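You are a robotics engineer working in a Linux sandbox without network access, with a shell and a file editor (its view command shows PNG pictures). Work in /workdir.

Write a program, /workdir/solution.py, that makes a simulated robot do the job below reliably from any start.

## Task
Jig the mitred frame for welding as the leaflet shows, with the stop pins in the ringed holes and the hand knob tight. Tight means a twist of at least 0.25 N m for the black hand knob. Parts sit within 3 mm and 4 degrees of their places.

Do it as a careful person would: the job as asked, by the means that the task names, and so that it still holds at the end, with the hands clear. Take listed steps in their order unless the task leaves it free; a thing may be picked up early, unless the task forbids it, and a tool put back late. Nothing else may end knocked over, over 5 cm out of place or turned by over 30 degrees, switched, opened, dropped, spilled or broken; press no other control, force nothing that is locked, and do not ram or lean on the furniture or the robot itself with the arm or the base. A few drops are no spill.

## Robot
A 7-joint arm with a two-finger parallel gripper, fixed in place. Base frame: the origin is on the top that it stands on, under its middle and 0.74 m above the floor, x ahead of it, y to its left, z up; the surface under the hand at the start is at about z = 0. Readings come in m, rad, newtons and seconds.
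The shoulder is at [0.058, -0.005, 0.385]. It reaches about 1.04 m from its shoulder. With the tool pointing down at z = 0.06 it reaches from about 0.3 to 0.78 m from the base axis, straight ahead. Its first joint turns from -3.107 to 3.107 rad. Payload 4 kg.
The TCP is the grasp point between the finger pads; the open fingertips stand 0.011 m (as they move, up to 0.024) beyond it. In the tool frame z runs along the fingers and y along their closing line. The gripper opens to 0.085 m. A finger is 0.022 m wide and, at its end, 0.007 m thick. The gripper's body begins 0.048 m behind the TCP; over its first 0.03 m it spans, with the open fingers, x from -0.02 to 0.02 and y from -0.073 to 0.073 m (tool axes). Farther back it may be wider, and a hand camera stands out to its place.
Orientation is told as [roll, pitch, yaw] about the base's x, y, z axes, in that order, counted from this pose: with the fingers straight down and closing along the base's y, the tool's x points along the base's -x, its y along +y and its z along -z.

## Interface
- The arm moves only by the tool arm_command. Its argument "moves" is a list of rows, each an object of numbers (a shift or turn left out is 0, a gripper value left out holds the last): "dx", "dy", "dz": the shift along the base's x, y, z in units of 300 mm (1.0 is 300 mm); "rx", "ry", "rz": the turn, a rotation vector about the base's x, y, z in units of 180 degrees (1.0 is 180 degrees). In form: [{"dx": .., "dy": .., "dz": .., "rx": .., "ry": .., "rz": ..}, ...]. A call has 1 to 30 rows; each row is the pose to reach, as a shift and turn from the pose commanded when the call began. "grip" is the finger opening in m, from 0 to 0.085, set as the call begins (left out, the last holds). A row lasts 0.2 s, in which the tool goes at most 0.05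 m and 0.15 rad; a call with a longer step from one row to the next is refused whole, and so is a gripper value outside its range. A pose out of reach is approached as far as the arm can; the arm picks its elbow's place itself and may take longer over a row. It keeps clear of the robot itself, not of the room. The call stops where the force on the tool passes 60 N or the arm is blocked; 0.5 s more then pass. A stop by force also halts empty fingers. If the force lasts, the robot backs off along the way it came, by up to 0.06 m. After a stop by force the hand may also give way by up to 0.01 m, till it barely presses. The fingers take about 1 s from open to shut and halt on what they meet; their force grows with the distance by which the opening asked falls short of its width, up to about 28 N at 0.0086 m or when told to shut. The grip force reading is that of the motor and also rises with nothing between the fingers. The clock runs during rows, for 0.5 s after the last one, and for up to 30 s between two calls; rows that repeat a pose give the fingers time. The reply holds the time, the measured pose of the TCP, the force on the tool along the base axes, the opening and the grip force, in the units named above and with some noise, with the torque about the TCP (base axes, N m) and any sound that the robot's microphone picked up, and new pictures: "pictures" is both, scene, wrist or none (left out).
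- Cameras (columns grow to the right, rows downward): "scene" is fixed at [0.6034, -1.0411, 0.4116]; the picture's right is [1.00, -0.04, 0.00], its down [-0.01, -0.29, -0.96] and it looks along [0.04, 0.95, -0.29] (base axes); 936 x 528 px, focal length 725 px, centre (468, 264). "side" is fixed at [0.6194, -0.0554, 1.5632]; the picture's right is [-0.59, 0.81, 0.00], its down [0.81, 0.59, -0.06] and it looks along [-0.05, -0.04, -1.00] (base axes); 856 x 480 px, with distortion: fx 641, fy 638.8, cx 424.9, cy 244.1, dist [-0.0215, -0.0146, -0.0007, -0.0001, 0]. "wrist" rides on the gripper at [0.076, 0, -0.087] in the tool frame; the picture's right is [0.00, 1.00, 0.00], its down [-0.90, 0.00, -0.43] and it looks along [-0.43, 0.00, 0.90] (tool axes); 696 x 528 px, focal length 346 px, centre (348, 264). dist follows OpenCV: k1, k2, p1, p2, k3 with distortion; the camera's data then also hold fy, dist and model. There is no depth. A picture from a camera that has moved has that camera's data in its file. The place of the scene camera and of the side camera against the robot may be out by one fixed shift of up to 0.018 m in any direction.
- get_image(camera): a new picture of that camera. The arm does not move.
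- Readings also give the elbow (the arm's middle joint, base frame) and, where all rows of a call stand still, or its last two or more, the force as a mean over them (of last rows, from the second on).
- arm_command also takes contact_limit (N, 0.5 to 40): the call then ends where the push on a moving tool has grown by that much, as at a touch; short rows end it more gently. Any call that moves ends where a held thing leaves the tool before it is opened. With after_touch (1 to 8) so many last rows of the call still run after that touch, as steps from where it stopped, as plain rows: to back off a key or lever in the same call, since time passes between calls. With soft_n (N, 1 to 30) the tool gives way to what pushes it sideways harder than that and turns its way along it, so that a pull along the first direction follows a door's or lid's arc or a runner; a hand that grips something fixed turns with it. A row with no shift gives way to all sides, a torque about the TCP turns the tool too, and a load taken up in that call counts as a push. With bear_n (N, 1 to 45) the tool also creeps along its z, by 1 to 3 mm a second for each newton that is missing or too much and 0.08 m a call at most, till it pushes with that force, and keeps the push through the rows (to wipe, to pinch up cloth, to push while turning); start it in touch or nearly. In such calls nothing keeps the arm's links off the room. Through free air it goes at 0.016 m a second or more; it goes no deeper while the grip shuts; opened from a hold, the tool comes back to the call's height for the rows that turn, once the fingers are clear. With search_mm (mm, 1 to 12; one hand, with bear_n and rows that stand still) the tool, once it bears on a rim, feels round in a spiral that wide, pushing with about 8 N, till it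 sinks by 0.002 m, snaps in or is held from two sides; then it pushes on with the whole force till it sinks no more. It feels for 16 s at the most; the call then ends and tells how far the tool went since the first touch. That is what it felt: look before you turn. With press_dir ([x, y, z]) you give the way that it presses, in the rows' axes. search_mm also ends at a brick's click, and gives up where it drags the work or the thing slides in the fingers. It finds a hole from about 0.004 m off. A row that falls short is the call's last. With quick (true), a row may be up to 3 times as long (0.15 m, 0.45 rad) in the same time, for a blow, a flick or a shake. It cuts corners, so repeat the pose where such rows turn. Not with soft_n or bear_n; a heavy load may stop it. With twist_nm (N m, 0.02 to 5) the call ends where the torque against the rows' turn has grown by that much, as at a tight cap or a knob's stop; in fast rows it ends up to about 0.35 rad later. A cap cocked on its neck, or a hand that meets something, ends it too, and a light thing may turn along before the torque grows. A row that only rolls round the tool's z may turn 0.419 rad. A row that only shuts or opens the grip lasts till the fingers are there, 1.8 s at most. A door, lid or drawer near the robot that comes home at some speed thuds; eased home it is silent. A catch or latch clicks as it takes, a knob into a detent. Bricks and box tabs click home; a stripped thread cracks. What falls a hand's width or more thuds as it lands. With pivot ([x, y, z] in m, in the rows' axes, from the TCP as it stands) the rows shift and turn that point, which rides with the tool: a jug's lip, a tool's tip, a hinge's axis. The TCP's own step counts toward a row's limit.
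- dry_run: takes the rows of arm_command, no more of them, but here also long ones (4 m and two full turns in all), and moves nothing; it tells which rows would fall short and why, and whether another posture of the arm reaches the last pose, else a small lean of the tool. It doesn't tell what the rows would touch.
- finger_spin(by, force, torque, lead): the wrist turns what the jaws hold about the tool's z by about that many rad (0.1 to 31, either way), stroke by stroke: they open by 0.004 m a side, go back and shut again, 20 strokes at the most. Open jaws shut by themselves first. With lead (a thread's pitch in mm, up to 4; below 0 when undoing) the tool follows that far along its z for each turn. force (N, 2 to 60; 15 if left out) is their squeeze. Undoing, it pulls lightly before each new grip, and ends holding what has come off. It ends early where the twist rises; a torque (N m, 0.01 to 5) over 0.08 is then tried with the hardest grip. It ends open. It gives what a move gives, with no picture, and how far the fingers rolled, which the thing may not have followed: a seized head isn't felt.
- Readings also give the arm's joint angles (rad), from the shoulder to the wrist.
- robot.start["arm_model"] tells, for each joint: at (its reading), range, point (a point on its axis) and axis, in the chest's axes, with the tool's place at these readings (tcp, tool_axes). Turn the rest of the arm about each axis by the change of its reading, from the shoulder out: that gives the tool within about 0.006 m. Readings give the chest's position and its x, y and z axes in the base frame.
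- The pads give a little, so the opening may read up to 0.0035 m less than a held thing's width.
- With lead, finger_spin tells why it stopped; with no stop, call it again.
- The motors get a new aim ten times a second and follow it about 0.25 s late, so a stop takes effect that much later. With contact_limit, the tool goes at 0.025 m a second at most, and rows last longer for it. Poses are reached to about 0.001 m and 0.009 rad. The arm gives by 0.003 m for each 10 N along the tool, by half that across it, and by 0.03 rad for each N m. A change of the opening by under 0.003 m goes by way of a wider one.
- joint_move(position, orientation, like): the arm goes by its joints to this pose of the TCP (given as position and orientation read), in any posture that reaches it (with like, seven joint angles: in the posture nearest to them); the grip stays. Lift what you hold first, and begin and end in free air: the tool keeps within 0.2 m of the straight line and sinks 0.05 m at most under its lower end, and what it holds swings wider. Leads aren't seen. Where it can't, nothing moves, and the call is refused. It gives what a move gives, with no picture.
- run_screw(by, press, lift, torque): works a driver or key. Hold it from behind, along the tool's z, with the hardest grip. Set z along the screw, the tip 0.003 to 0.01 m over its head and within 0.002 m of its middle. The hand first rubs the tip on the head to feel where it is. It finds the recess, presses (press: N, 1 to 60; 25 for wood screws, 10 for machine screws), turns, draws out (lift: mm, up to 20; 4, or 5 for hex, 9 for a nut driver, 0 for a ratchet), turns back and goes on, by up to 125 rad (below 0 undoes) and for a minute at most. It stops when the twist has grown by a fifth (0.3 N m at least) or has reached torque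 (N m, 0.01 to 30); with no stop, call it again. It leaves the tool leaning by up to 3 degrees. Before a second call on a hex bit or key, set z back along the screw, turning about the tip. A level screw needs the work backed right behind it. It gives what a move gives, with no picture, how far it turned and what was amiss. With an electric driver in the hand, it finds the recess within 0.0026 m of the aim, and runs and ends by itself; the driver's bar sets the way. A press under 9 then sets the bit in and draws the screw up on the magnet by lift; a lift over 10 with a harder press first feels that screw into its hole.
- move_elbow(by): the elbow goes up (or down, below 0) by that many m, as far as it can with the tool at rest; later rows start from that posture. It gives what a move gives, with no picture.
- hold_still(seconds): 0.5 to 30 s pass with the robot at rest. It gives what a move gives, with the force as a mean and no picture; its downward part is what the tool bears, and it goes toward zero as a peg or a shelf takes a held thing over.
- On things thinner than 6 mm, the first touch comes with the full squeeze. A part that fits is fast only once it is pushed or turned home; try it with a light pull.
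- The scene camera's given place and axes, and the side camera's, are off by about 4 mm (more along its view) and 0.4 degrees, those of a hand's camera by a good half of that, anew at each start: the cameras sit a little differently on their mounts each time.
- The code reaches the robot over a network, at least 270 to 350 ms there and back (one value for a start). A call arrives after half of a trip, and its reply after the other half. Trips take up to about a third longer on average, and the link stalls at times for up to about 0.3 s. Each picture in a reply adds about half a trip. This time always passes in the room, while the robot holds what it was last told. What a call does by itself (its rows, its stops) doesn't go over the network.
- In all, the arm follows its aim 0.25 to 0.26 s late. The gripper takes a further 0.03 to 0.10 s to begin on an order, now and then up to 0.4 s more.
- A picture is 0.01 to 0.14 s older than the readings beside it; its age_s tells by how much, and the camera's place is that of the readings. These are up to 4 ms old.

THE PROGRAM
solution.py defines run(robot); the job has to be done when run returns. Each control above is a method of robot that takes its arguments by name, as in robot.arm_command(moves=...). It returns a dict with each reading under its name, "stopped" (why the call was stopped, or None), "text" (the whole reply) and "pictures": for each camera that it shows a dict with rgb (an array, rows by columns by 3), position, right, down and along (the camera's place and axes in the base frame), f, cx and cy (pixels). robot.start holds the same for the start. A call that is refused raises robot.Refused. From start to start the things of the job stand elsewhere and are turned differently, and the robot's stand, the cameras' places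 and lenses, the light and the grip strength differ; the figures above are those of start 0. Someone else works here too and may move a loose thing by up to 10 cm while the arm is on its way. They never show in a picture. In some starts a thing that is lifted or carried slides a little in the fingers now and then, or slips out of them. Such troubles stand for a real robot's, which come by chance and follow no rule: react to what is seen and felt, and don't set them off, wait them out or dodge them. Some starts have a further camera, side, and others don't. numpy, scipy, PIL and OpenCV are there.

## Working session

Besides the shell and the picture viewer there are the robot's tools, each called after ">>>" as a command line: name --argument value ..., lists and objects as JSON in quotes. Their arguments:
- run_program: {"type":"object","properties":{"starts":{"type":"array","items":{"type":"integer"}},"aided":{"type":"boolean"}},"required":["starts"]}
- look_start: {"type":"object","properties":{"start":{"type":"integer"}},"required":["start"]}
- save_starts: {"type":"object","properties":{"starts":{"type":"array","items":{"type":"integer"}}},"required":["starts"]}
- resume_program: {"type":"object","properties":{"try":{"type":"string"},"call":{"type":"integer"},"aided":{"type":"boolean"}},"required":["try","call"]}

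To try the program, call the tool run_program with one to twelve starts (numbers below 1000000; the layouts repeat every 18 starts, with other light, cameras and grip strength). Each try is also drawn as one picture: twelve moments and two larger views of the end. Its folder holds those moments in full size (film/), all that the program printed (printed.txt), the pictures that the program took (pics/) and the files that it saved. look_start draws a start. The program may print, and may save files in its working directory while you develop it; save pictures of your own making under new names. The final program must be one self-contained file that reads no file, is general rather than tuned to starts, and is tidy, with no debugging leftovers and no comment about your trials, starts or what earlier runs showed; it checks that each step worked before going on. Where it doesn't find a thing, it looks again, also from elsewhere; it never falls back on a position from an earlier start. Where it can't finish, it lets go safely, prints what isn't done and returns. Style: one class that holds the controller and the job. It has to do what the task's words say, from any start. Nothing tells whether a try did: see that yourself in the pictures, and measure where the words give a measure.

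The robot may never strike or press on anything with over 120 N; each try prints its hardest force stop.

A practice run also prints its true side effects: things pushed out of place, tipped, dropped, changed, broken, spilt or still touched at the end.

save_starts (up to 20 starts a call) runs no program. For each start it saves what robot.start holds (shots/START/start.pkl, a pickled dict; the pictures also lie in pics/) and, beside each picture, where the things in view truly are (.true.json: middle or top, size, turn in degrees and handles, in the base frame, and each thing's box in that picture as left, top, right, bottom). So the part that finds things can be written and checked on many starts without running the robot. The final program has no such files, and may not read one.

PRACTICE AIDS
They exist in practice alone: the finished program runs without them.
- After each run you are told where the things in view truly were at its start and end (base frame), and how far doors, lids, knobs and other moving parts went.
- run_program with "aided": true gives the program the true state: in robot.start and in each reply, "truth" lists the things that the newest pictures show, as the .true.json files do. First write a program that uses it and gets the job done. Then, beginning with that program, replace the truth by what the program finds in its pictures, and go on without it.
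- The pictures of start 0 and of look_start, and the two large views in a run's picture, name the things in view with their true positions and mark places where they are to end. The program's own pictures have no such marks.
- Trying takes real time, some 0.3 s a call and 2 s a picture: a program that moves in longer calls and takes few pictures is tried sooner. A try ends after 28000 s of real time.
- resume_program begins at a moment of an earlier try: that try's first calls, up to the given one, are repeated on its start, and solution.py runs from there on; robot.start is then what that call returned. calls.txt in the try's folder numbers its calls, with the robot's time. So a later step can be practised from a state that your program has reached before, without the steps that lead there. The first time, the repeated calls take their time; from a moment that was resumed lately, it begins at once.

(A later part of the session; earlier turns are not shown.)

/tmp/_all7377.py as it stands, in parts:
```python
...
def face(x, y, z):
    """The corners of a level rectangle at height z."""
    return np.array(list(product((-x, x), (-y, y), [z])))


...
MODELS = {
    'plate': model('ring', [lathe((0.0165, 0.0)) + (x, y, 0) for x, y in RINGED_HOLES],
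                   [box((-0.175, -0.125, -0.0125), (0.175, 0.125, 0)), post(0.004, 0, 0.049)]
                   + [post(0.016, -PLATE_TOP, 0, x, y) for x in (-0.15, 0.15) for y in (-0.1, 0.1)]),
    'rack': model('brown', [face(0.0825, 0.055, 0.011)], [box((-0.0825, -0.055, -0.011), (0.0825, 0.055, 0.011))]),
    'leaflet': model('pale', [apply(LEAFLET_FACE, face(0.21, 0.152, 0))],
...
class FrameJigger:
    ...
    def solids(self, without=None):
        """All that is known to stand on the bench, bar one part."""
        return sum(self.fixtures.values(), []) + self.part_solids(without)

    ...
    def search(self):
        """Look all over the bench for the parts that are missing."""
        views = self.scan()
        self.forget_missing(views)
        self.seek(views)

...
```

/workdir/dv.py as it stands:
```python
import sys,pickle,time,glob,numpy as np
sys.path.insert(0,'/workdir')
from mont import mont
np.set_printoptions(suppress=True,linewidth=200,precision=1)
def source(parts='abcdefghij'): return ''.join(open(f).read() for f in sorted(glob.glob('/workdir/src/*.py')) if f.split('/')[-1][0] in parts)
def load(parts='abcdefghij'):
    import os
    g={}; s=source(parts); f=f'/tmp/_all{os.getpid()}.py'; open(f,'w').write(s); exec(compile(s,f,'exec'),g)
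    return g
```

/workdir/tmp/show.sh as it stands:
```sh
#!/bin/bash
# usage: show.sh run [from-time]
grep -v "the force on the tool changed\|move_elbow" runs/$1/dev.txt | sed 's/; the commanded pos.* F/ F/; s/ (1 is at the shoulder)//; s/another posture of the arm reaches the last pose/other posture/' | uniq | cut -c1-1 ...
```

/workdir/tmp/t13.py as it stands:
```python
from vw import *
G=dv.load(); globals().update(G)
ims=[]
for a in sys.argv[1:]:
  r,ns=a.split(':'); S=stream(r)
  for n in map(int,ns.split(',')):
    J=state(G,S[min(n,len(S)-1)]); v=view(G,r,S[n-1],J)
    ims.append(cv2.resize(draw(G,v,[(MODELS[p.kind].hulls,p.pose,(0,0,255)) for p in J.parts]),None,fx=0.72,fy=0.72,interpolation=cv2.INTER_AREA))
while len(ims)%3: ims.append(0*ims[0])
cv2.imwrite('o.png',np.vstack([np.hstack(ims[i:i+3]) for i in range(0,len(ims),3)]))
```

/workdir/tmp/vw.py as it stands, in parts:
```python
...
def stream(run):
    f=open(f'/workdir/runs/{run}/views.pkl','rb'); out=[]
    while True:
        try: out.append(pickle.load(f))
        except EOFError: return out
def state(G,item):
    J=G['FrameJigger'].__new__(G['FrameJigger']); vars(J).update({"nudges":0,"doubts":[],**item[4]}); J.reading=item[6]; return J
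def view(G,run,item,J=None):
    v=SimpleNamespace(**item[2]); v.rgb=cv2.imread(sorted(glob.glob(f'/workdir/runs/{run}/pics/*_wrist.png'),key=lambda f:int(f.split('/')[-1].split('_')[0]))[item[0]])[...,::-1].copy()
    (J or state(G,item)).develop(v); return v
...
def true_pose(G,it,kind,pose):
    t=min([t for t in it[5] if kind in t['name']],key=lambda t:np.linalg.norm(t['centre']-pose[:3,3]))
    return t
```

```bash
cd /workdir; tmp/show.sh 020_start56 | grep -v "plan pin lean\|held saw\|picked\|let go\|inspect pin.*q0.[789]"
```

```text
[  14.6 c4 v0]  unwound [-0.215, 0.407, -0.396, 1.518, 0.161, 1.248, 2.939]
[  80.5 c36 v14] survey 12 plate (455.9,3.8,42.3) -45.01 mount [ 74.2  -1.5 -89.4] ['stand', 'plate', 'leaflet', 'wall', 'rack', 'cradle', 'clutter'] [] lacks []
[ 114.2 c37 v14] laid out
[ 433.9 c220 v40] verified [0, 2, 2, 1, 1]
[ 447.1 c227 v42] inspect long (711.4,-259.3,12.8) moved(0.8,1.1,0.0) q0.77 err(0.7,0.5,-0.2) tilt 0/0 dyaw -0.2 known 12
[ 447.1 c228 v42]  plan long lean0 roll66 grip(-0.0,0.0,16.5) open43 slide0 goal(0.0,75.0,12.5) err(0.7,0.5,-0.2) tilt 0/0 dyaw -0.2
[ 454.2 c231 v43]  plan long lean0 roll66 grip(0.0,0.0,16.5) open43 slide0 goal(0.0,75.0,12.5) err(0.2,0.4,-0.2) tilt 0/0 dyaw -0.4
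[ 472.0 c240 v43] FORCED DROP long (77.2,81.8,89.0)
   TROUBLE the long slipped from the fingers c241
[ 484.4 c249 v45] inspect long (530.7,40.1,147.7) moved(61.2,-93.9,-92.9) q0.82 err(-0.1,1.3,-0.2) tilt 0/180 dyaw -0.1 known 12
[ 496.9 c256 v47] inspect long (591.9,-53.8,54.8) moved(0.6,-0.7,-0.0) q0.76 err(-1.0,1.2,-0.2) tilt 0/180 dyaw -0.2 known 12
[ 496.9 c257 v47]  plan long lean0 roll-51 grip(0.0,-0.0,16.5) open43 slide0 goal(0.0,-75.0,12.5) err(-1.0,1.2,-0.2) tilt 0/180 dyaw -0.2
[ 505.5 c260 v48]  plan long lean0 roll-51 grip(-0.0,-0.0,16.5) open43 slide0 goal(0.0,-75.0,12.5) err(-0.1,1.2,-0.2) tilt 0/180 dyaw 0.2
[ 519.5 c268 v48] FORCED DROP long (36.8,-41.9,93.9)
   TROUBLE the long slipped from the fingers c269
[ 532.3 c277 v50] inspect long (402.8,-50.2,154.5) moved(37.0,-9.8,-99.7) q0.85 err(0.7,0.9,-0.2) tilt 0/180 dyaw 0.3 known 12
[ 543.8 c283 v52] inspect long (439.8,-60.0,54.8) moved(0.6,-0.2,0.0) q0.86 err(0.2,0.5,-0.2) tilt 0/180 dyaw 0.2 known 12
[ 543.8 c284 v52]  plan long lean0 roll-41 grip(-0.0,0.0,16.5) open43 slide0 goal(0.0,-75.0,12.5) err(0.2,0.5,-0.2) tilt 0/180 dyaw 0.2
[ 550.5 c287 v53]  plan long lean0 roll-41 grip(0.0,0.0,16.5) open43 slide0 goal(0.0,-75.0,12.5) err(0.6,0.6,-0.2) tilt 0/180 dyaw 0.4
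[ 580.9 c306 v54]  check long OK (0.1,0.7,-0.0) q0.87 err(0.7,0.2,-0.2) tilt 0/180 dyaw -0.3
[ 591.7 c313 v56] inspect long (864.6,-297.0,12.8) moved(-1.8,-0.8,0.0) q0.84 err(-1.3,-0.7,-0.2) tilt 0/0 dyaw -0.5 known 12
[ 591.7 c314 v56]  plan long lean28 roll32 grip(-21.4,0.0,17.7) open43 slide0 goal(0.0,75.0,12.5) err(-1.3,-0.7,-0.2) tilt 0/0 dyaw -0.5
[ 600.6 c317 v57]  plan long lean28 roll32 grip(-21.4,0.0,17.7) open43 slide0 goal(0.0,75.0,12.5) err(-1.1,-0.7,-0.2) tilt 0/0 dyaw -0.4
[ 640.4 c338 v58]  check long BAD (1.2,0.4,-0.0) q0.80 err(-0.8,-0.5,-0.2) tilt 0/0 dyaw -0.4
[ 649.5 c345 v60] inspect long (510.1,56.2,54.8) moved(0.5,-0.4,0.0) q0.93 err(-0.2,-0.4,-0.2) tilt 0/0 dyaw -0.1 known 12
[ 649.5 c346 v60]  plan long lean0 roll-52 grip(0.0,0.0,16.5) open43 slide2 goal(0.0,75.0,12.5) err(-0.2,-0.4,-0.2) tilt 0/0 dyaw -0.1
[ 656.2 c349 v61]  plan long lean0 roll-52 grip(0.0,0.0,16.5) open43 slide2 goal(0.0,75.0,12.5) err(0.0,-0.4,-0.2) tilt 0/0 dyaw 0.0
[ 682.2 c366 v62]  check long OK (-0.6,0.3,-0.0) q0.87 err(-0.4,0.1,-0.2) tilt 0/0 dyaw 0.2
[ 691.0 c372 v64] verified [0, 0, 2, 1, 1]
[ 700.7 c378 v66] inspect short (598.2,72.5,12.8) moved(0.2,0.8,0.0) q0.81 err(-0.7,-0.2,-0.2) tilt 0/0 dyaw -0.6 known 12
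[ 700.7 c378 v66]  plan short None err(-0.7,-0.2,-0.2) tilt 0/0 dyaw -0.6
[ 713.5 c384 v68] inspect short (621.8,-211.6,12.8) moved(1.7,0.1,0.0) q0.76 err(-0.8,0.2,-0.2) tilt 0/0 dyaw -0.5 known 12
[ 713.5 c385 v68]  plan short lean0 roll76 grip(-30.0,0.0,20.0) open43 slide0 goal(124.7,0.0,12.5) err(-0.8,0.2,-0.2) tilt 0/0 dyaw -0.5
[ 720.8 c388 v69]  plan short lean0 roll77 grip(-30.0,0.0,20.0) open43 slide0 goal(124.7,0.0,12.5) err(-0.3,0.3,-0.2) tilt 0/0 dyaw -0.2
[ 733.3 c395 v69] FORCED DROP short (180.8,-8.6,67.1)
   TROUBLE the short slipped from the fingers c396
[ 746.0 c404 v71] inspect short (544.8,-85.2,128.2) moved(121.4,-83.4,-115.3) q0.87 err(-1.4,-0.3,-0.2) tilt 0/0 dyaw -0.9 known 12
[ 755.5 c410 v73] inspect short (666.2,-168.6,12.8) moved(0.1,-1.2,-0.0) q0.74 err(-0.3,0.2,-0.2) tilt 0/0 dyaw -0.0 known 12
[ 755.5 c411 v73]  plan short lean0 roll80 grip(-30.0,-0.0,20.0) open43 slide0 goal(124.7,0.0,12.5) err(-0.3,0.2,-0.2) tilt 0/0 dyaw -0.0
[ 763.1 c414 v74]  plan short lean0 roll79 grip(-30.0,0.0,20.0) open43 slide0 goal(124.7,0.0,12.5) err(-1.5,0.2,-0.2) tilt 0/0 dyaw -0.8
[ 791.3 c431 v75]  check short OK (1.3,0.1,-0.0) q0.71 err(0.1,0.5,-0.2) tilt 0/0 dyaw 0.2
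[ 800.6 c437 v77] inspect short (598.4,73.4,12.8) moved(0.2,-0.1,0.0) q0.80 err(-0.5,-0.1,-0.2) tilt 0/0 dyaw -0.3 known 12
[ 800.6 c437 v77]  plan short None err(-0.5,-0.1,-0.2) tilt 0/0 dyaw -0.3
[ 826.0 c446 v78]  shoved short (77.3,-78.2,0.0) lean [-0.   0.1 30.7]
[ 836.1 c452 v80] inspect short (675.9,-4.9,12.8) moved(-35.4,60.4,-0.0) q0.83 err(-0.6,-0.2,-0.2) tilt 0/0 dyaw -0.4 known 12
[ 836.1 c453 v80]  plan short lean0 roll-66 grip(-30.0,-0.0,20.0) open43 slide0 goal(-124.7,0.0,12.5) err(-0.6,-0.2,-0.2) tilt 0/0 dyaw -0.4
[ 844.6 c456 v81]  plan short lean0 roll-65 grip(-30.0,0.0,20.0) open43 slide0 goal(-124.7,0.0,12.5) err(0.1,0.0,-0.2) tilt 0/0 dyaw 0.0
[ 885.4 c479 v82]  check short OK (-0.8,0.3,-0.0) q0.94 err(-1.0,0.4,-0.2) tilt 0/0 dyaw -0.0
[ 894.0 c485 v84]  verify long q0.78 off(0.2,0.6,0.0) s1.00 err(0.1,0.8,-0.2) tilt 0/180 dyaw -0.4
[ 894.0 c485 v84]  verify long q0.83 off(0.3,0.1,0.0) s1.00 err(-0.1,-0.3,-0.2) tilt 0/0 dyaw 0.1
[ 894.0 c485 v84]  verify short q0.88 off(1.1,0.0,0.0) s1.00 err(-0.1,0.3,-0.2) tilt 0/0 dyaw -0.2
[ 894.0 c485 v84]  verify short q0.82 off(1.0,0.3,0.0) s1.00 err(-1.2,-0.2,-0.2) tilt 0/0 dyaw 0.3
[ 894.0 c485 v84] verified [0, 0, 0, 1, 1]
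[ 907.6 c491 v86] inspect bridge (155.8,198.0,17.3) moved(-0.5,-0.2,0.0) q0.88 err(0.3,-0.1,0.3) tilt 0/0 dyaw -0.0 known 12
[ 907.6 c492 v86]  plan bridge lean12 roll80 grip(-24.0,-4.2,19.6) open48 slide6 goal(0.0,0.0,30.0) err(0.3,-0.1,0.3) tilt 0/0 dyaw -0.0
[ 913.5 c495 v87]  plan bridge lean12 roll80 grip(-24.0,-3.6,17.1) open48 slide2 goal(0.0,0.0,30.0) err(0.2,0.3,0.3) tilt 0/0 dyaw -0.0
[ 933.5 c504 v87] FORCED DROP bridge (-124.5,-10.6,70.2)
   TROUBLE the bridge slipped from the fingers c505
[ 946.5 c513 v89] inspect bridge (371.8,29.7,131.5) moved(3.2,22.7,-24.3) q0.45 err(3.0,-27.6,25.1) tilt 58/90 dyaw -0.4 known 12
[ 956.9 c519 v91] inspect bridge (375.0,52.4,107.1) NOT FOUND known 11
[ 963.6 c522 v91]  unwound [0.504, 0.131, -0.138, 2.405, 0.635, 0.592, -0.215]
[ 995.7 c538 v99] searched; lacks ['bridge']
[1003.9 c541 v99]  unwound [0.962, 0.412, 0.185, 1.546, -0.129, 0.728, 0.106]
[1042.3 c561 v109] searched; lacks ['bridge']
Traceback (most recent call last):
  File "solution.py", line 1808, in run
    try: _run(_Robot(robot))
         ~~~~^^^^^^^^^^^^^^^
  File "solution.py", line 1735, in run
    FrameJigger(robot).run()
    ~~~~~~~~~~~~~~~~~~~~~~^^
  File "solution.py", line 1726, in run
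    self.do_job()
    ~~~~~~~~~~~^^
  File "solution.py", line 1707, in do_job
    self.attempt(self.fetch, kind)
    ~~~~~~~~~~~~^^^^^^^^^^^^^^^^^^
  File "solution.py", line 1693, in attempt
    self.recover()
    ~~~~~~~~~~~~^^
  File "solution.py", line 1766, in g
    b = before(J, *a, **k) if before else None
        ~~~~~~^^^^^^^^^^^^
  File "solution.py", line 1796, in _guard
    if _LIMIT.seen > _LIMIT.troubles or J.scans >= _LIMIT.scans or J.reading['time_s'] > _LIMIT.time: raise _Abort('dev abort')
                                                                                                      ^^^^^^^^^^^^^^^^^^^^^^^^^
<run_path>._Abort: dev abort

real 1055 cpu 102 calls 561 views 109
```

```bash
cd /workdir; tmp/show.sh 020_start37 | grep -v "plan pin lean\|held saw\|picked\|let go\|inspect pin.*q0.[789]"
```

```text
[  13.3 c4 v0]  unwound [-0.197, 0.581, 0.354, 1.389, -0.206, 1.208, -2.569]
[  82.3 c37 v14] survey 12 plate (456.0,3.8,42.7) -44.97 mount [ 74.5  -0.8 -87.7] ['stand', 'plate', 'leaflet', 'wall', 'rack', 'cradle', 'clutter'] [] lacks []
[ 114.0 c38 v14] laid out
[ 423.9 c221 v40] verified [0, 2, 2, 1, 1]
[ 437.2 c228 v42] inspect long (692.4,-278.0,13.2) moved(0.3,0.7,-0.0) q0.71 err(-0.3,1.4,0.2) tilt 0/0 dyaw -0.1 known 12
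[ 437.2 c229 v42]  plan long lean0 roll71 grip(0.0,0.0,16.5) open43 slide0 goal(0.0,75.0,12.5) err(-0.3,1.4,0.2) tilt 0/0 dyaw -0.1
[ 444.7 c232 v43]  plan long lean0 roll71 grip(0.0,-0.0,16.5) open43 slide0 goal(0.0,75.0,12.5) err(-0.0,1.5,0.2) tilt 0/0 dyaw -0.0
[ 468.4 c244 v43] FORCED DROP long (26.4,76.5,87.6)
   TROUBLE the long slipped from the fingers c245
[ 482.1 c253 v45]  mitres 0.04
[ 482.1 c253 v45] inspect long (508.8,55.3,147.3) moved(3.2,-73.7,-92.1) q0.82 SIDE err(-25.2,-0.5,0.2) tilt 0/90 dyaw 0.2 known 12
[ 501.6 c260 v47]  mitres 0.12
[ 501.6 c260 v47] inspect long (511.9,-18.4,55.2) moved(-2.3,0.8,0.0) q0.79 SIDE err(22.9,-0.3,0.2) tilt 0/90 dyaw 0.2 known 12
[ 534.2 c270 v48]  rolled True
[ 545.8 c277 v50] inspect long (518.5,-6.7,55.2) moved(-15.1,15.7,0.0) q0.93 err(-0.9,0.5,0.2) tilt 0/180 dyaw -0.5 known 12
[ 545.8 c278 v50]  plan long lean0 roll-42 grip(-0.0,-0.0,16.5) open43 slide0 goal(-0.0,-75.0,12.5) err(-0.9,0.5,0.2) tilt 0/180 dyaw -0.5
[ 557.3 c282 v51]  plan long lean0 roll-42 grip(0.0,-0.0,16.5) open43 slide0 goal(-0.0,-75.0,12.5) err(-0.8,0.5,0.2) tilt 0/180 dyaw -0.4
[ 569.2 c289 v51] FORCED DROP long (24.6,7.0,72.5)
   TROUBLE the long slipped from the fingers c290
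[ 582.2 c298 v53] inspect long (409.7,-45.6,138.7) moved(26.3,-16.5,-83.5) q0.91 err(-0.0,-0.1,0.2) tilt 0/0 dyaw -0.0 known 12
[ 593.7 c305 v55] inspect long (435.9,-62.1,55.2) moved(0.0,0.3,-0.0) q0.85 err(-0.2,0.2,0.2) tilt 0/0 dyaw 0.1 known 12
[ 593.7 c306 v55]  plan long lean0 roll-23 grip(0.0,-0.0,16.5) open43 slide2 goal(0.0,75.0,12.5) err(-0.2,0.2,0.2) tilt 0/0 dyaw 0.1
[ 599.5 c309 v56]  plan long lean0 roll-22 grip(0.0,-0.0,16.5) open43 slide2 goal(0.0,75.0,12.5) err(0.1,0.1,0.2) tilt 0/0 dyaw 0.2
[ 636.5 c331 v57]  check long OK (-0.6,0.6,-0.0) q0.85 err(-0.5,0.5,0.2) tilt 0/0 dyaw -0.2
[ 647.6 c337 v59] inspect long (833.5,-265.9,13.2) moved(0.8,0.0,0.0) q0.80 err(-0.3,0.7,0.2) tilt 0/0 dyaw -0.0 known 12
[ 647.6 c337 v59]  plan long None err(-0.3,0.7,0.2) tilt 0/0 dyaw -0.0
[ 674.7 c350 v60]  shoved long (-68.6,25.0,0.0) lean [ 21.2  -0.5 -16.2]
[ 682.9 c356 v62] inspect long (765.7,-240.9,13.2) moved(21.3,21.5,-0.0) q0.86 err(-1.0,0.1,0.2) tilt 0/0 dyaw 0.1 known 12
[ 682.9 c357 v62]  plan long lean14 roll-133 grip(-4.0,0.0,16.0) open43 slide0 goal(-0.0,-75.0,12.5) err(-1.0,0.1,0.2) tilt 0/0 dyaw 0.1
[ 693.9 c361 v63]  plan long lean14 roll-133 grip(-4.0,0.0,16.0) open43 slide0 goal(-0.0,-75.0,12.5) err(-1.8,0.1,0.2) tilt 0/0 dyaw -0.2
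[ 742.6 c389 v64]  check long BAD (1.8,0.4,-0.0) q0.90 err(0.3,0.6,0.2) tilt 0/0 dyaw 0.3
[ 751.1 c395 v66] inspect long (401.4,-48.2,55.2) moved(0.3,0.3,-0.0) q0.92 err(0.3,0.1,0.2) tilt 0/0 dyaw 0.3 known 12
[ 751.1 c396 v66]  plan long lean0 roll-37 grip(0.0,0.0,16.5) open43 slide2 goal(-0.0,-75.0,12.5) err(0.3,0.1,0.2) tilt 0/0 dyaw 0.3
[ 756.5 c399 v67]  plan long lean0 roll-37 grip(0.0,0.0,16.5) open43 slide2 goal(-0.0,-75.0,12.5) err(0.4,0.2,0.2) tilt 0/0 dyaw 0.4
[ 780.6 c414 v68]  check long OK (-0.5,0.1,-0.0) q0.95 err(0.1,1.0,0.2) tilt 0/0 dyaw 0.0
[ 789.0 c420 v70] verified [0, 0, 2, 1, 1]
[ 800.5 c427 v72] inspect short (604.5,-159.6,13.2) moved(1.1,0.7,-0.0) q0.93 err(0.7,0.9,0.2) tilt 0/0 dyaw 0.3 known 12
[ 800.5 c428 v72]  plan short lean0 roll74 grip(-30.0,0.0,20.0) open43 slide0 goal(-124.7,-0.0,12.5) err(0.7,0.9,0.2) tilt 0/0 dyaw 0.3
[ 812.4 c432 v73]  plan short lean0 roll74 grip(-30.0,0.0,20.0) open43 slide0 goal(-124.7,-0.0,12.5) err(-0.3,0.9,0.2) tilt 0/0 dyaw -0.7
[ 828.9 c441 v73] FORCED DROP short (-6.7,-121.0,65.3)
   TROUBLE the short slipped from the fingers c442
[ 842.3 c450 v75] inspect short (367.9,-49.1,131.8) moved(-26.3,-76.8,-94.2) q0.84 err(1.2,0.6,-1.2) tilt 18/161 dyaw 0.5 known 12
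[ 853.9 c457 v77]  mitres 0.55
[ 853.9 c457 v77] inspect short (341.7,-125.9,37.5) moved(-1.0,0.8,-0.2) q0.85 err(1.6,-0.6,-1.3) tilt 18/161 dyaw 0.8 known 12
[ 853.9 c458 v77]  plan short lean11 roll66 grip(-32.0,-0.0,16.4) open43 slide0 goal(124.7,0.0,12.5) err(1.6,-0.6,-1.3) tilt 18/161 dyaw 0.8
[ 867.6 c461 v78]  plan short lean12 roll65 grip(-32.0,0.0,16.4) open43 slide0 goal(124.7,0.0,12.5) err(0.6,0.1,-0.3) tilt 19/161 dyaw 0.1
[ 906.4 c485 v79]  check short BAD (3.4,-2.1,-0.0) q0.74 err(2.1,-0.4,0.2) tilt 0/180 dyaw 0.5
[ 915.1 c491 v81] inspect short (540.3,-85.2,55.2) moved(2.7,0.4,-0.0) q0.65 err(-0.1,1.3,0.2) tilt 0/180 dyaw 0.4 known 12
[ 925.8 c497 v83] inspect short (722.3,-154.8,13.2) moved(0.1,0.3,-0.0) q0.81 err(0.0,0.8,0.2) tilt 0/0 dyaw 0.3 known 12
[ 925.8 c498 v83]  plan short lean0 roll72 grip(-30.0,-0.0,20.0) open43 slide0 goal(-124.7,-0.0,12.5) err(0.0,0.8,0.2) tilt 0/0 dyaw 0.3
[ 933.1 c501 v84]  plan short lean0 roll71 grip(-30.0,0.0,20.0) open43 slide0 goal(-124.7,-0.0,12.5) err(-0.9,0.6,0.2) tilt 0/0 dyaw -0.5
[ 975.9 c526 v85]  check short OK (0.4,0.6,-0.0) q0.96 err(-0.5,0.1,0.2) tilt 0/0 dyaw -0.0
[ 984.5 c532 v87]  verify long q0.77 off(0.6,0.5,0.0) s1.00 err(0.6,0.4,0.2) tilt 0/0 dyaw 0.0
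[ 984.5 c532 v87]  verify long q0.81 off(0.6,0.2,0.0) s1.00 err(-0.8,0.0,0.2) tilt 0/0 dyaw -0.5
[ 984.5 c532 v87]  verify short q0.76 off(2.7,2.2,0.0) s1.00 err(1.4,-0.4,0.2) tilt 0/180 dyaw -0.0
[ 994.1 c538 v89] inspect short (543.0,-84.8,55.2) moved(-0.8,-0.3,-0.0) q0.73 err(0.7,0.9,0.2) tilt 0/180 dyaw 0.4 known 12
[ 994.1 c538 v89] verified [0, 0, 1, 1, 1]
[1004.0 c544 v91] inspect short (542.1,-85.2,55.2) moved(-0.9,0.5,-0.0) q0.74 err(1.0,-0.0,0.2) tilt 0/180 dyaw 0.6 known 12
[1004.0 c545 v91]  plan short lean0 roll53 grip(-30.0,0.0,20.0) open43 slide12 goal(124.7,0.0,12.5) err(1.0,-0.0,0.2) tilt 0/180 dyaw 0.6
[1009.3 c548 v92]  plan short lean0 roll59 grip(30.0,0.0,20.0) open43 slide0 goal(124.7,0.0,12.5) err(4.5,-3.1,0.2) tilt 0/180 dyaw 0.6
[1035.6 c566 v93]  check short BAD (-5.0,-0.6,-0.0) q0.62 err(-0.0,-0.9,0.2) tilt 0/180 dyaw -0.3
[1044.4 c572 v95] inspect short (547.4,-80.3,55.2) moved(0.0,-1.9,-0.0) q0.73 err(1.3,0.5,0.2) tilt 0/180 dyaw -0.4 known 12
[1044.4 c573 v95]  plan short lean0 roll51 grip(-30.0,-0.0,20.0) open43 slide2 goal(124.7,0.0,12.5) err(1.3,0.5,0.2) tilt 0/180 dyaw -0.4
[1050.9 c576 v96]  plan short lean0 roll51 grip(-30.0,0.0,20.0) open43 slide2 goal(124.7,0.0,12.5) err(0.3,0.1,0.2) tilt 0/180 dyaw -1.1
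[1076.9 c594 v97]  check short OK (1.1,0.3,-0.0) q0.70 err(0.4,-0.1,0.2) tilt 0/180 dyaw 0.4
[1085.4 c600 v99]  verify long q0.73 off(1.8,0.2,0.0) s1.00 err(-0.3,0.1,0.2) tilt 0/0 dyaw 0.1
[1085.4 c600 v99]  verify long q0.81 off(2.7,0.5,0.0) s1.00 err(1.1,-0.3,0.2) tilt 0/0 dyaw -0.1
[1094.3 c606 v101] inspect long (403.2,-49.6,55.2) moved(-1.7,2.5,-0.0) q0.80 err(0.9,-0.2,0.2) tilt 0/0 dyaw -0.3 known 12
[1094.3 c606 v101]  verify short q0.80 off(2.6,0.5,0.0) s1.00 err(1.7,-1.0,0.2) tilt 0/0 dyaw 0.2
[1104.9 c612 v103] inspect short (367.6,92.7,55.2) moved(-0.8,-2.2,-0.0) q0.69 err(-2.6,-0.9,0.2) tilt 0/0 dyaw 0.3 known 12
[1104.9 c612 v103]  verify short q0.86 off(0.1,0.3,0.0) s1.00 err(-0.7,-0.6,0.2) tilt 0/180 dyaw -0.1
[1104.9 c612 v103] verified [0, 1, 0, 1, 1]
[1115.7 c619 v105] inspect long (401.5,-47.2,55.2) moved(-0.1,-0.7,0.0) q0.84 err(0.5,0.3,0.2) tilt 0/0 dyaw -0.3 known 12
[1115.7 c620 v105]  plan long lean0 roll-37 grip(0.0,0.0,16.5) open43 slide0 goal(-0.0,-75.0,12.5) err(0.5,0.3,0.2) tilt 0/0 dyaw -0.3
[1124.3 c623 v106]  plan long lean0 roll-37 grip(0.0,0.0,16.5) open43 slide12 goal(-0.0,-75.0,12.5) err(1.2,-0.4,0.2) tilt 0/0 dyaw -0.3
[1152.6 c641 v107]  check long OK (-0.9,1.0,-0.0) q0.90 err(0.4,1.1,0.2) tilt 0/0 dyaw -0.3
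[1161.9 c647 v109]  verify long q0.74 off(2.1,0.0,0.0) s0.93 err(-0.6,-0.1,0.2) tilt 0/0 dyaw -0.0
[1173.9 c653 v111] inspect long (509.0,57.7,55.2) moved(-1.9,1.1,-0.0) q0.88 err(-1.2,-0.1,0.2) tilt 0/0 dyaw -0.1 known 12
[1173.9 c653 v111]  verify short q0.85 off(0.7,0.7,0.0) s1.00 err(-0.7,-0.4,0.2) tilt 0/180 dyaw -0.9
[1173.9 c653 v111]  verify short q0.86 off(0.9,0.2,0.0) s1.00 err(-0.1,-0.8,0.2) tilt 0/0 dyaw 0.3
[1173.9 c653 v111]  verify long q0.86 off(1.1,0.2,0.0) s1.00 err(0.1,0.4,0.2) tilt 0/0 dyaw -0.2
[1173.9 c653 v111] verified [0, 1, 0, 1, 1]
[1182.0 c659 v113] inspect long (507.1,58.8,55.2) moved(0.5,-0.2,-0.0) q0.88 err(-0.8,0.1,0.2) tilt 0/0 dyaw 0.0 known 12
[1182.0 c660 v113]  plan long lean0 roll-52 grip(0.0,0.0,16.5) open43 slide12 goal(0.0,75.0,12.5) err(-0.8,0.1,0.2) tilt 0/0 dyaw 0.0
[1187.5 c663 v114]  plan long lean0 roll-52 grip(0.0,0.0,16.5) open43 slide0 goal(0.0,75.0,12.5) err(-0.0,0.7,0.2) tilt 0/0 dyaw 0.1
[1216.2 c682 v115]  check long BAD (-5.8,-1.1,-0.0) q0.73 err(-6.4,-0.5,0.2) tilt 0/0 dyaw -0.3
[1224.9 c688 v117] inspect long (504.1,60.2,55.2) moved(3.8,-3.8,-0.0) q0.82 err(-1.0,-0.4,0.2) tilt 0/0 dyaw -0.2 known 12
[1236.4 c694 v119]  verify short q0.78 off(1.4,0.2,0.0) s1.00 err(-1.3,-1.2,0.2) tilt 0/180 dyaw 0.1
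[1236.4 c694 v119]  verify short q0.85 off(1.5,0.3,0.0) s1.00 err(0.6,-0.9,0.2) tilt 0/0 dyaw 0.2
[1236.4 c694 v119]  verify long q0.89 off(0.4,0.1,0.0) s1.00 err(0.8,0.3,0.2) tilt 0/0 dyaw -0.1
[1236.4 c694 v119]  verify long q0.64 off(0.6,0.8,0.0) s1.00 err(0.0,-0.2,0.2) tilt 0/0 dyaw -0.2
[1236.4 c694 v119] verified [0, 0, 0, 1, 1]
[1251.9 c701 v121] inspect bridge (156.2,197.7,17.7) moved(-2.2,2.0,-0.0) q0.82 err(-1.0,1.7,0.7) tilt 0/0 dyaw 0.1 known 12
[1251.9 c702 v121]  plan bridge lean12 roll80 grip(-24.0,-3.6,17.1) open48 slide2 goal(-0.0,0.0,30.0) err(-1.0,1.7,0.7) tilt 0/0 dyaw 0.1
[1257.5 c705 v122]  plan bridge lean12 roll80 grip(-24.0,-3.6,17.1) open48 slide2 goal(-0.0,0.0,30.0) err(0.0,1.2,0.7) tilt 0/0 dyaw 0.1
[1279.1 c716 v122] FORCED DROP bridge (-76.9,-44.5,68.6)
   TROUBLE the bridge slipped from the fingers c717
[1292.1 c725 v124] inspect bridge (374.7,-9.7,132.2) moved(11.0,30.4,-66.1) q0.99 err(-0.3,-0.3,0.1) tilt 13/13 dyaw 0.3 known 12
[1302.8 c731 v126] inspect bridge (385.7,20.7,66.1) moved(-0.2,-0.1,-0.7) q0.98 err(-0.4,-0.4,-0.6) tilt 13/13 dyaw 0.3 known 12
[1302.8 c732 v126]  plan bridge lean13 roll40 grip(12.0,0.0,17.5) open48 slide0 goal(-0.0,0.0,30.0) err(-0.4,-0.4,-0.6) tilt 13/13 dyaw 0.3
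[1308.6 c735 v127]  plan bridge lean13 roll41 grip(12.0,0.0,17.5) open48 slide0 goal(-0.0,0.0,30.0) err(-0.5,-0.5,-0.4) tilt 13/13 dyaw 0.4
[1345.0 c758 v129]  check bridge OK (1.1,-0.5,0.0) q1.00 err(0.1,0.3,0.7) tilt 0/0 dyaw -0.2
[1353.3 c764 v131] verified [0, 0, 0, 0, 1]
[1365.9 c771 v133] inspect knob (388.5,-142.9,14.7) moved(0.2,-0.6,-0.0) q0.92 err(0.7,-0.5,0.7) tilt 0/0 known 12
[1365.9 c772 v133]  plan knob lean0 roll62 grip(-0.0,0.0,21.0) open59 slide0 goal(-0.0,0.0,58.0) err(0.7,-0.5,0.7) tilt 0/0
[1373.3 c775 v134]  plan knob lean0 roll62 grip(0.0,0.0,21.0) open59 slide0 goal(-0.0,0.0,58.0) err(0.8,-0.2,0.7) tilt 0/0
[1392.8 c787 v134] FORCED DROP knob (26.7,-44.7,82.1)
   TROUBLE the knob slipped from the fingers c788
[1405.7 c796 v136] inspect knob (455.1,4.7,141.2) NOT FOUND known 11
[1413.8 c799 v136]  unwound [-0.536, 0.585, -0.22, 1.812, -0.253, 0.89, 0.538]
[1445.8 c815 v144] searched; lacks []
[1468.7 c821 v146] inspect knob (453.7,-43.8,58.7) moved(-0.2,-0.7,-0.0) q0.65 err(-1.5,-0.4,0.7) tilt 55/55 known 12
[1468.7 c821 v146]  plan knob None err(-1.5,-0.4,0.7) tilt 55/55
[1468.7 c822 v146]  plan knob lean34 roll-34 grip(-6.8,-1.9,24.6) open59 slide0 goal(245.9,-99.0,-28.0) err(-1.5,-0.4,0.7) tilt 55/55
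[1480.1 c825 v147]  plan knob lean34 roll-34 grip(-6.8,-1.9,24.6) open59 slide0 goal(245.9,-99.0,-28.0) err(-1.3,-0.2,0.7) tilt 55/55
[1521.2 c849 v149] inspect knob (560.9,-241.8,14.1) moved(-47.5,87.9,0.6) q0.98 err(-47.6,88.1,0.7) tilt 180/0 known 12
[1521.2 c849 v149]  plan knob None err(-47.6,88.1,0.7) tilt 180/0
   TROUBLE the knob can be neither gripped nor pushed c849
[1539.3 c855 v151] inspect knob (513.4,-153.9,14.7) moved(48.2,-87.9,-0.0) q0.76 err(0.7,0.3,0.7) tilt 0/0 known 12
[1539.3 c856 v151]  plan knob lean0 roll-1 grip(0.0,0.0,21.0) open59 slide0 goal(-0.0,0.0,58.0) err(0.7,0.3,0.7) tilt 0/0
[1545.4 c859 v152]  plan knob lean0 roll-1 grip(0.0,-0.0,21.0) open59 slide0 goal(-0.0,0.0,58.0) err(0.6,0.2,0.7) tilt 0/0
      c878 finger_spin {'by': 25, 'force': 20, 'torque': 0.5, 'lead': 1.25} the twist at the wrist rose to the torque asked for F [0.0, 0.1, 0.4] w 0.0605
[1759.0 c880 v152]  tightened (-0.0,0.0,49.0) None
real 1710 cpu 166 calls 884 views 152
```

```bash
cd /workdir/tmp; python3 t13.py 020_start56:88,89,90,91 020_start37:135,136,148,149,115
```

```text
(no output)
```

View /workdir/tmp/o.png

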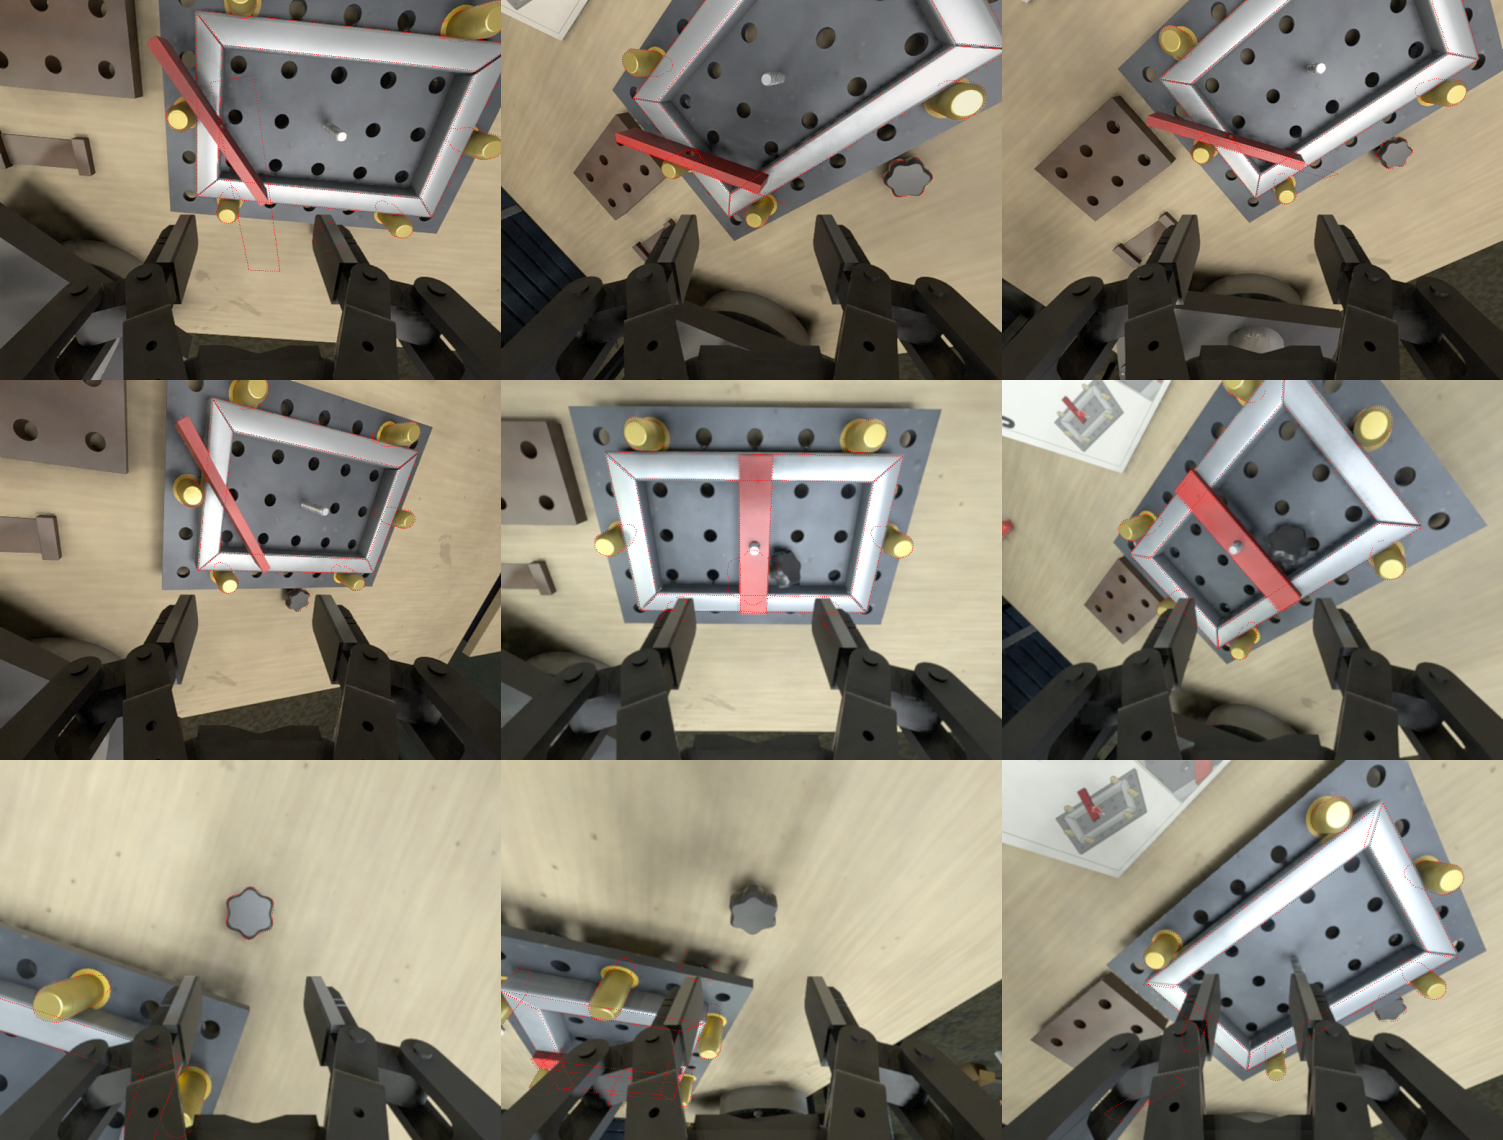

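```bash
cd /workdir/tmp; grep -h -A1 "plan bridge" ../runs/02*/dev.txt ../runs/019*/dev.txt | grep picked; cat t9.py; cat > t18.py <<'E'
from vw import *
import re,time
G=dv.load(); globals().update(G)
np.set_printoptions(suppress=True,precision=1,linewidth=200)
top=MODELS['bridge'].hulls; boxh=[np.r_[face(0.084,0.015,0.005),face(0.084,0.015,-0.005)]]
for r in sys.argv[1:]:
    S=stream(r)
    for line in open(f'/workdir/runs/{r}/dev.txt'):
        m=re.search(r'v(\d+)\] +(inspect|check) bridge',line)
        if not m: continue
        n=int(m[1]); J=state(G,S[min(n,len(S)-1)])
        P=[p for p in J.parts if p.kind=='bridge']
        if not P: continue
        p=P[0]; V=[view(G,r,S[k-1],J) for k in ((n-1,n) if m[2]=='inspect' else (n,))]
        out=[]
        for h in (top,boxh):
            MODELS['bridge'].hulls=h
            pose,q,_=(J.measure if m[2]=='inspect' else J.measure_flat)(V,'bridge',p.pose,J.solids(p))
            t=true_pose(G,S[n-1],'bridge',pose)
            out.append(f"q{q:.2f} {(pose[:3,3]-t['centre'])@pose[:3,:3]*1000} tilt {np.degrees(np.arccos(min(abs(pose[2,2]),1))):.0f}/{t['tilt']}")
        print(r,n,m[2],' | '.join(out))
E
python3 t18.py 013_start21 013_start22 018_start54 019_start81 020_start37 020_start56
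```

```text
[1273.3 c715 v122]  picked w 0.0313 T [-0.06, -0.08, 0.02]
[1322.0 c742 v127]  picked w 0.0299 T [0.07, -0.03, 0.0]
[ 928.4 c503 v87]  picked w 0.0313 T [-0.03, -0.07, -0.01]
[ 929.9 c498 v76]  picked w 0.03 T [0.07, 0.03, 0.0]
[ 977.6 c526 v81]  picked w 0.03 T [0.38, -0.12, 0.01]
from vw import *
import time
G=dv.load(); globals().update(G)
cv2.setNumThreads(1)
ims=[]; CACHE={}
for a in sys.argv[1:]:
    r,ns=a.split(':'); S=CACHE.setdefault(r,None) or stream(r); CACHE[r]=S
    ns=list(range(int(ns.split('-')[0]),int(ns.split('-')[1])+1)) if '-' in ns else list(map(int,ns.split(',')))
    k=ns[-1]-1 if ns[0]>1 else 14
    J=state(G,S[k]); V=[view(G,r,S[i-1],J) for i in ns]; J.parts=[p for p in J.parts if p.kind!='knob']; J.held=None
    t=[t for i in ns for t in S[i-1][5] if 'knob' in t['name']][-1]; L=[]
    m0=FrameJigger.measure
    def m(J,views,kind,pose,*a):
        o=m0(J,views,kind,pose,*a)
        if kind=='knob': L.append((o[1],J.support(V,kind,o[0]),o[0]))
        return o
    FrameJigger.measure=m
    t0=time.time(); J.seek(V,np.array(t['centre'][:2])+0.03 if len(V)<5 else None); FrameJigger.measure=m0
    k=[p for p in J.parts if p.kind=='knob']
    f=lambda p:f"tilt{np.degrees(np.arccos(p[2,2].clip(-1,1))):.0f} dir{np.degrees(heading(p[:3,2])):.0f} err{((p[:3,3]-t['centre'])*1000).round(1)}"
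    o=[]; seen=set()
    for q,s,p in sorted(L,key=lambda l:-l[0]*l[1][0]):
        if round(p[2,2]*2) not in seen: seen.add(round(p[2,2]*2)); o.append(f't{np.degrees(np.arccos(p[2,2].clip(-1,1))):.0f} q{q:.2f} s{s[0]:.2f}')
    print(a[4:],'true',t['tilt'],t['centre'][2],'->',k and f(k[0].pose)+f' m{k[0].share:.2f}',len(L),f'{time.time()-t0:.0f}s |',' | '.join(o))
    ims+=[draw(G,v,[(MODELS['knob'].hulls,p.pose,(0,0,255)) for p in k],3,(np.array(t['centre']),38,38))[:228,:228] for v in V[-2:]]
ims=[cv2.copyMakeBorder(i,0,228-i.shape[0],0,228-i.shape[1],0) for i in ims]
while len(ims)%6: ims.append(0*ims[0])
cv2.imwrite('o.png',np.vstack([np.hstack(ims[i:i+6]) for i in range(0,len(ims),6)]))
013_start21 90 inspect q1.00 [-0.3  0.2  0.7] tilt 0/0 | q0.77 [-0.3  0.3  0.7] tilt 0/0
013_start21 93 check q1.00 [0.1 0.  0.7] tilt 0/0 | q1.00 [0.1 0.  0.7] tilt 0/0
013_start22 84 inspect q1.00 [-0.1 -0.2  0.3] tilt 0/0 | q0.80 [ 0.1 -0.1  0.3] tilt 0/0
013_start22 87 check q1.00 [ 0.  -0.2  0.3] tilt 0/0 | q1.00 [ 0.  -0.2  0.3] tilt 0/0
018_start54 87 inspect q0.98 [-0.4 -0.7 -0.1] tilt 0/0 | q0.68 [-0.5 -0.8 -0.1] tilt 0/0
018_start54 90 check q1.00 [-0.5  0.3 -0.1] tilt 0/0 | q1.00 [-0.5  0.3 -0.1] tilt 0/0
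019_start81 75 inspect q0.99 [-0.2  0.2  0.3] tilt 0/0 | q0.78 [-0.2  0.3  0.3] tilt 0/0
019_start81 78 inspect q0.95 [  1.3   6.8 -11.7] tilt 0/9 | q0.45 [  1.    9.9 -11.7] tilt 0/9
019_start81 80 inspect q0.97 [ 0.3 -0.1  0. ] tilt 9/9 | q0.79 [ 0.2 -0.   0.2] tilt 8/9
019_start81 83 check q1.00 [ 0.2 -0.2  0.3] tilt 0/0 | q1.00 [ 0.2 -0.2  0.3] tilt 0/0
020_start37 121 inspect q0.84 [ 1.9 -0.5  0.7] tilt 0/0 | q0.72 [-0.6 -0.4  0.7] tilt 0/0
020_start37 124 inspect q0.99 [-0.4  0.1  0. ] tilt 13/13 | q0.80 [-0.5  0.2  0.3] tilt 13/13
020_start37 126 inspect q0.98 [-0.4  0.1 -0.8] tilt 13/13 | q0.73 [-0.5  0.1 -0.4] tilt 13/13
020_start37 129 check q1.00 [0.2 0.1 0.7] tilt 0/0 | q1.00 [0.2 0.1 0.7] tilt 0/0
020_start56 86 inspect q0.86 [ 2.1 -0.2  0.3] tilt 0/0 | q0.74 [-0.5 -0.2  0.3] tilt 0/0
020_start56 89 inspect q0.62 [-17.8 -23.7   7.4] tilt 58/90 | q0.54 [-23.7 -25.6   6.6] tilt 64/90
```

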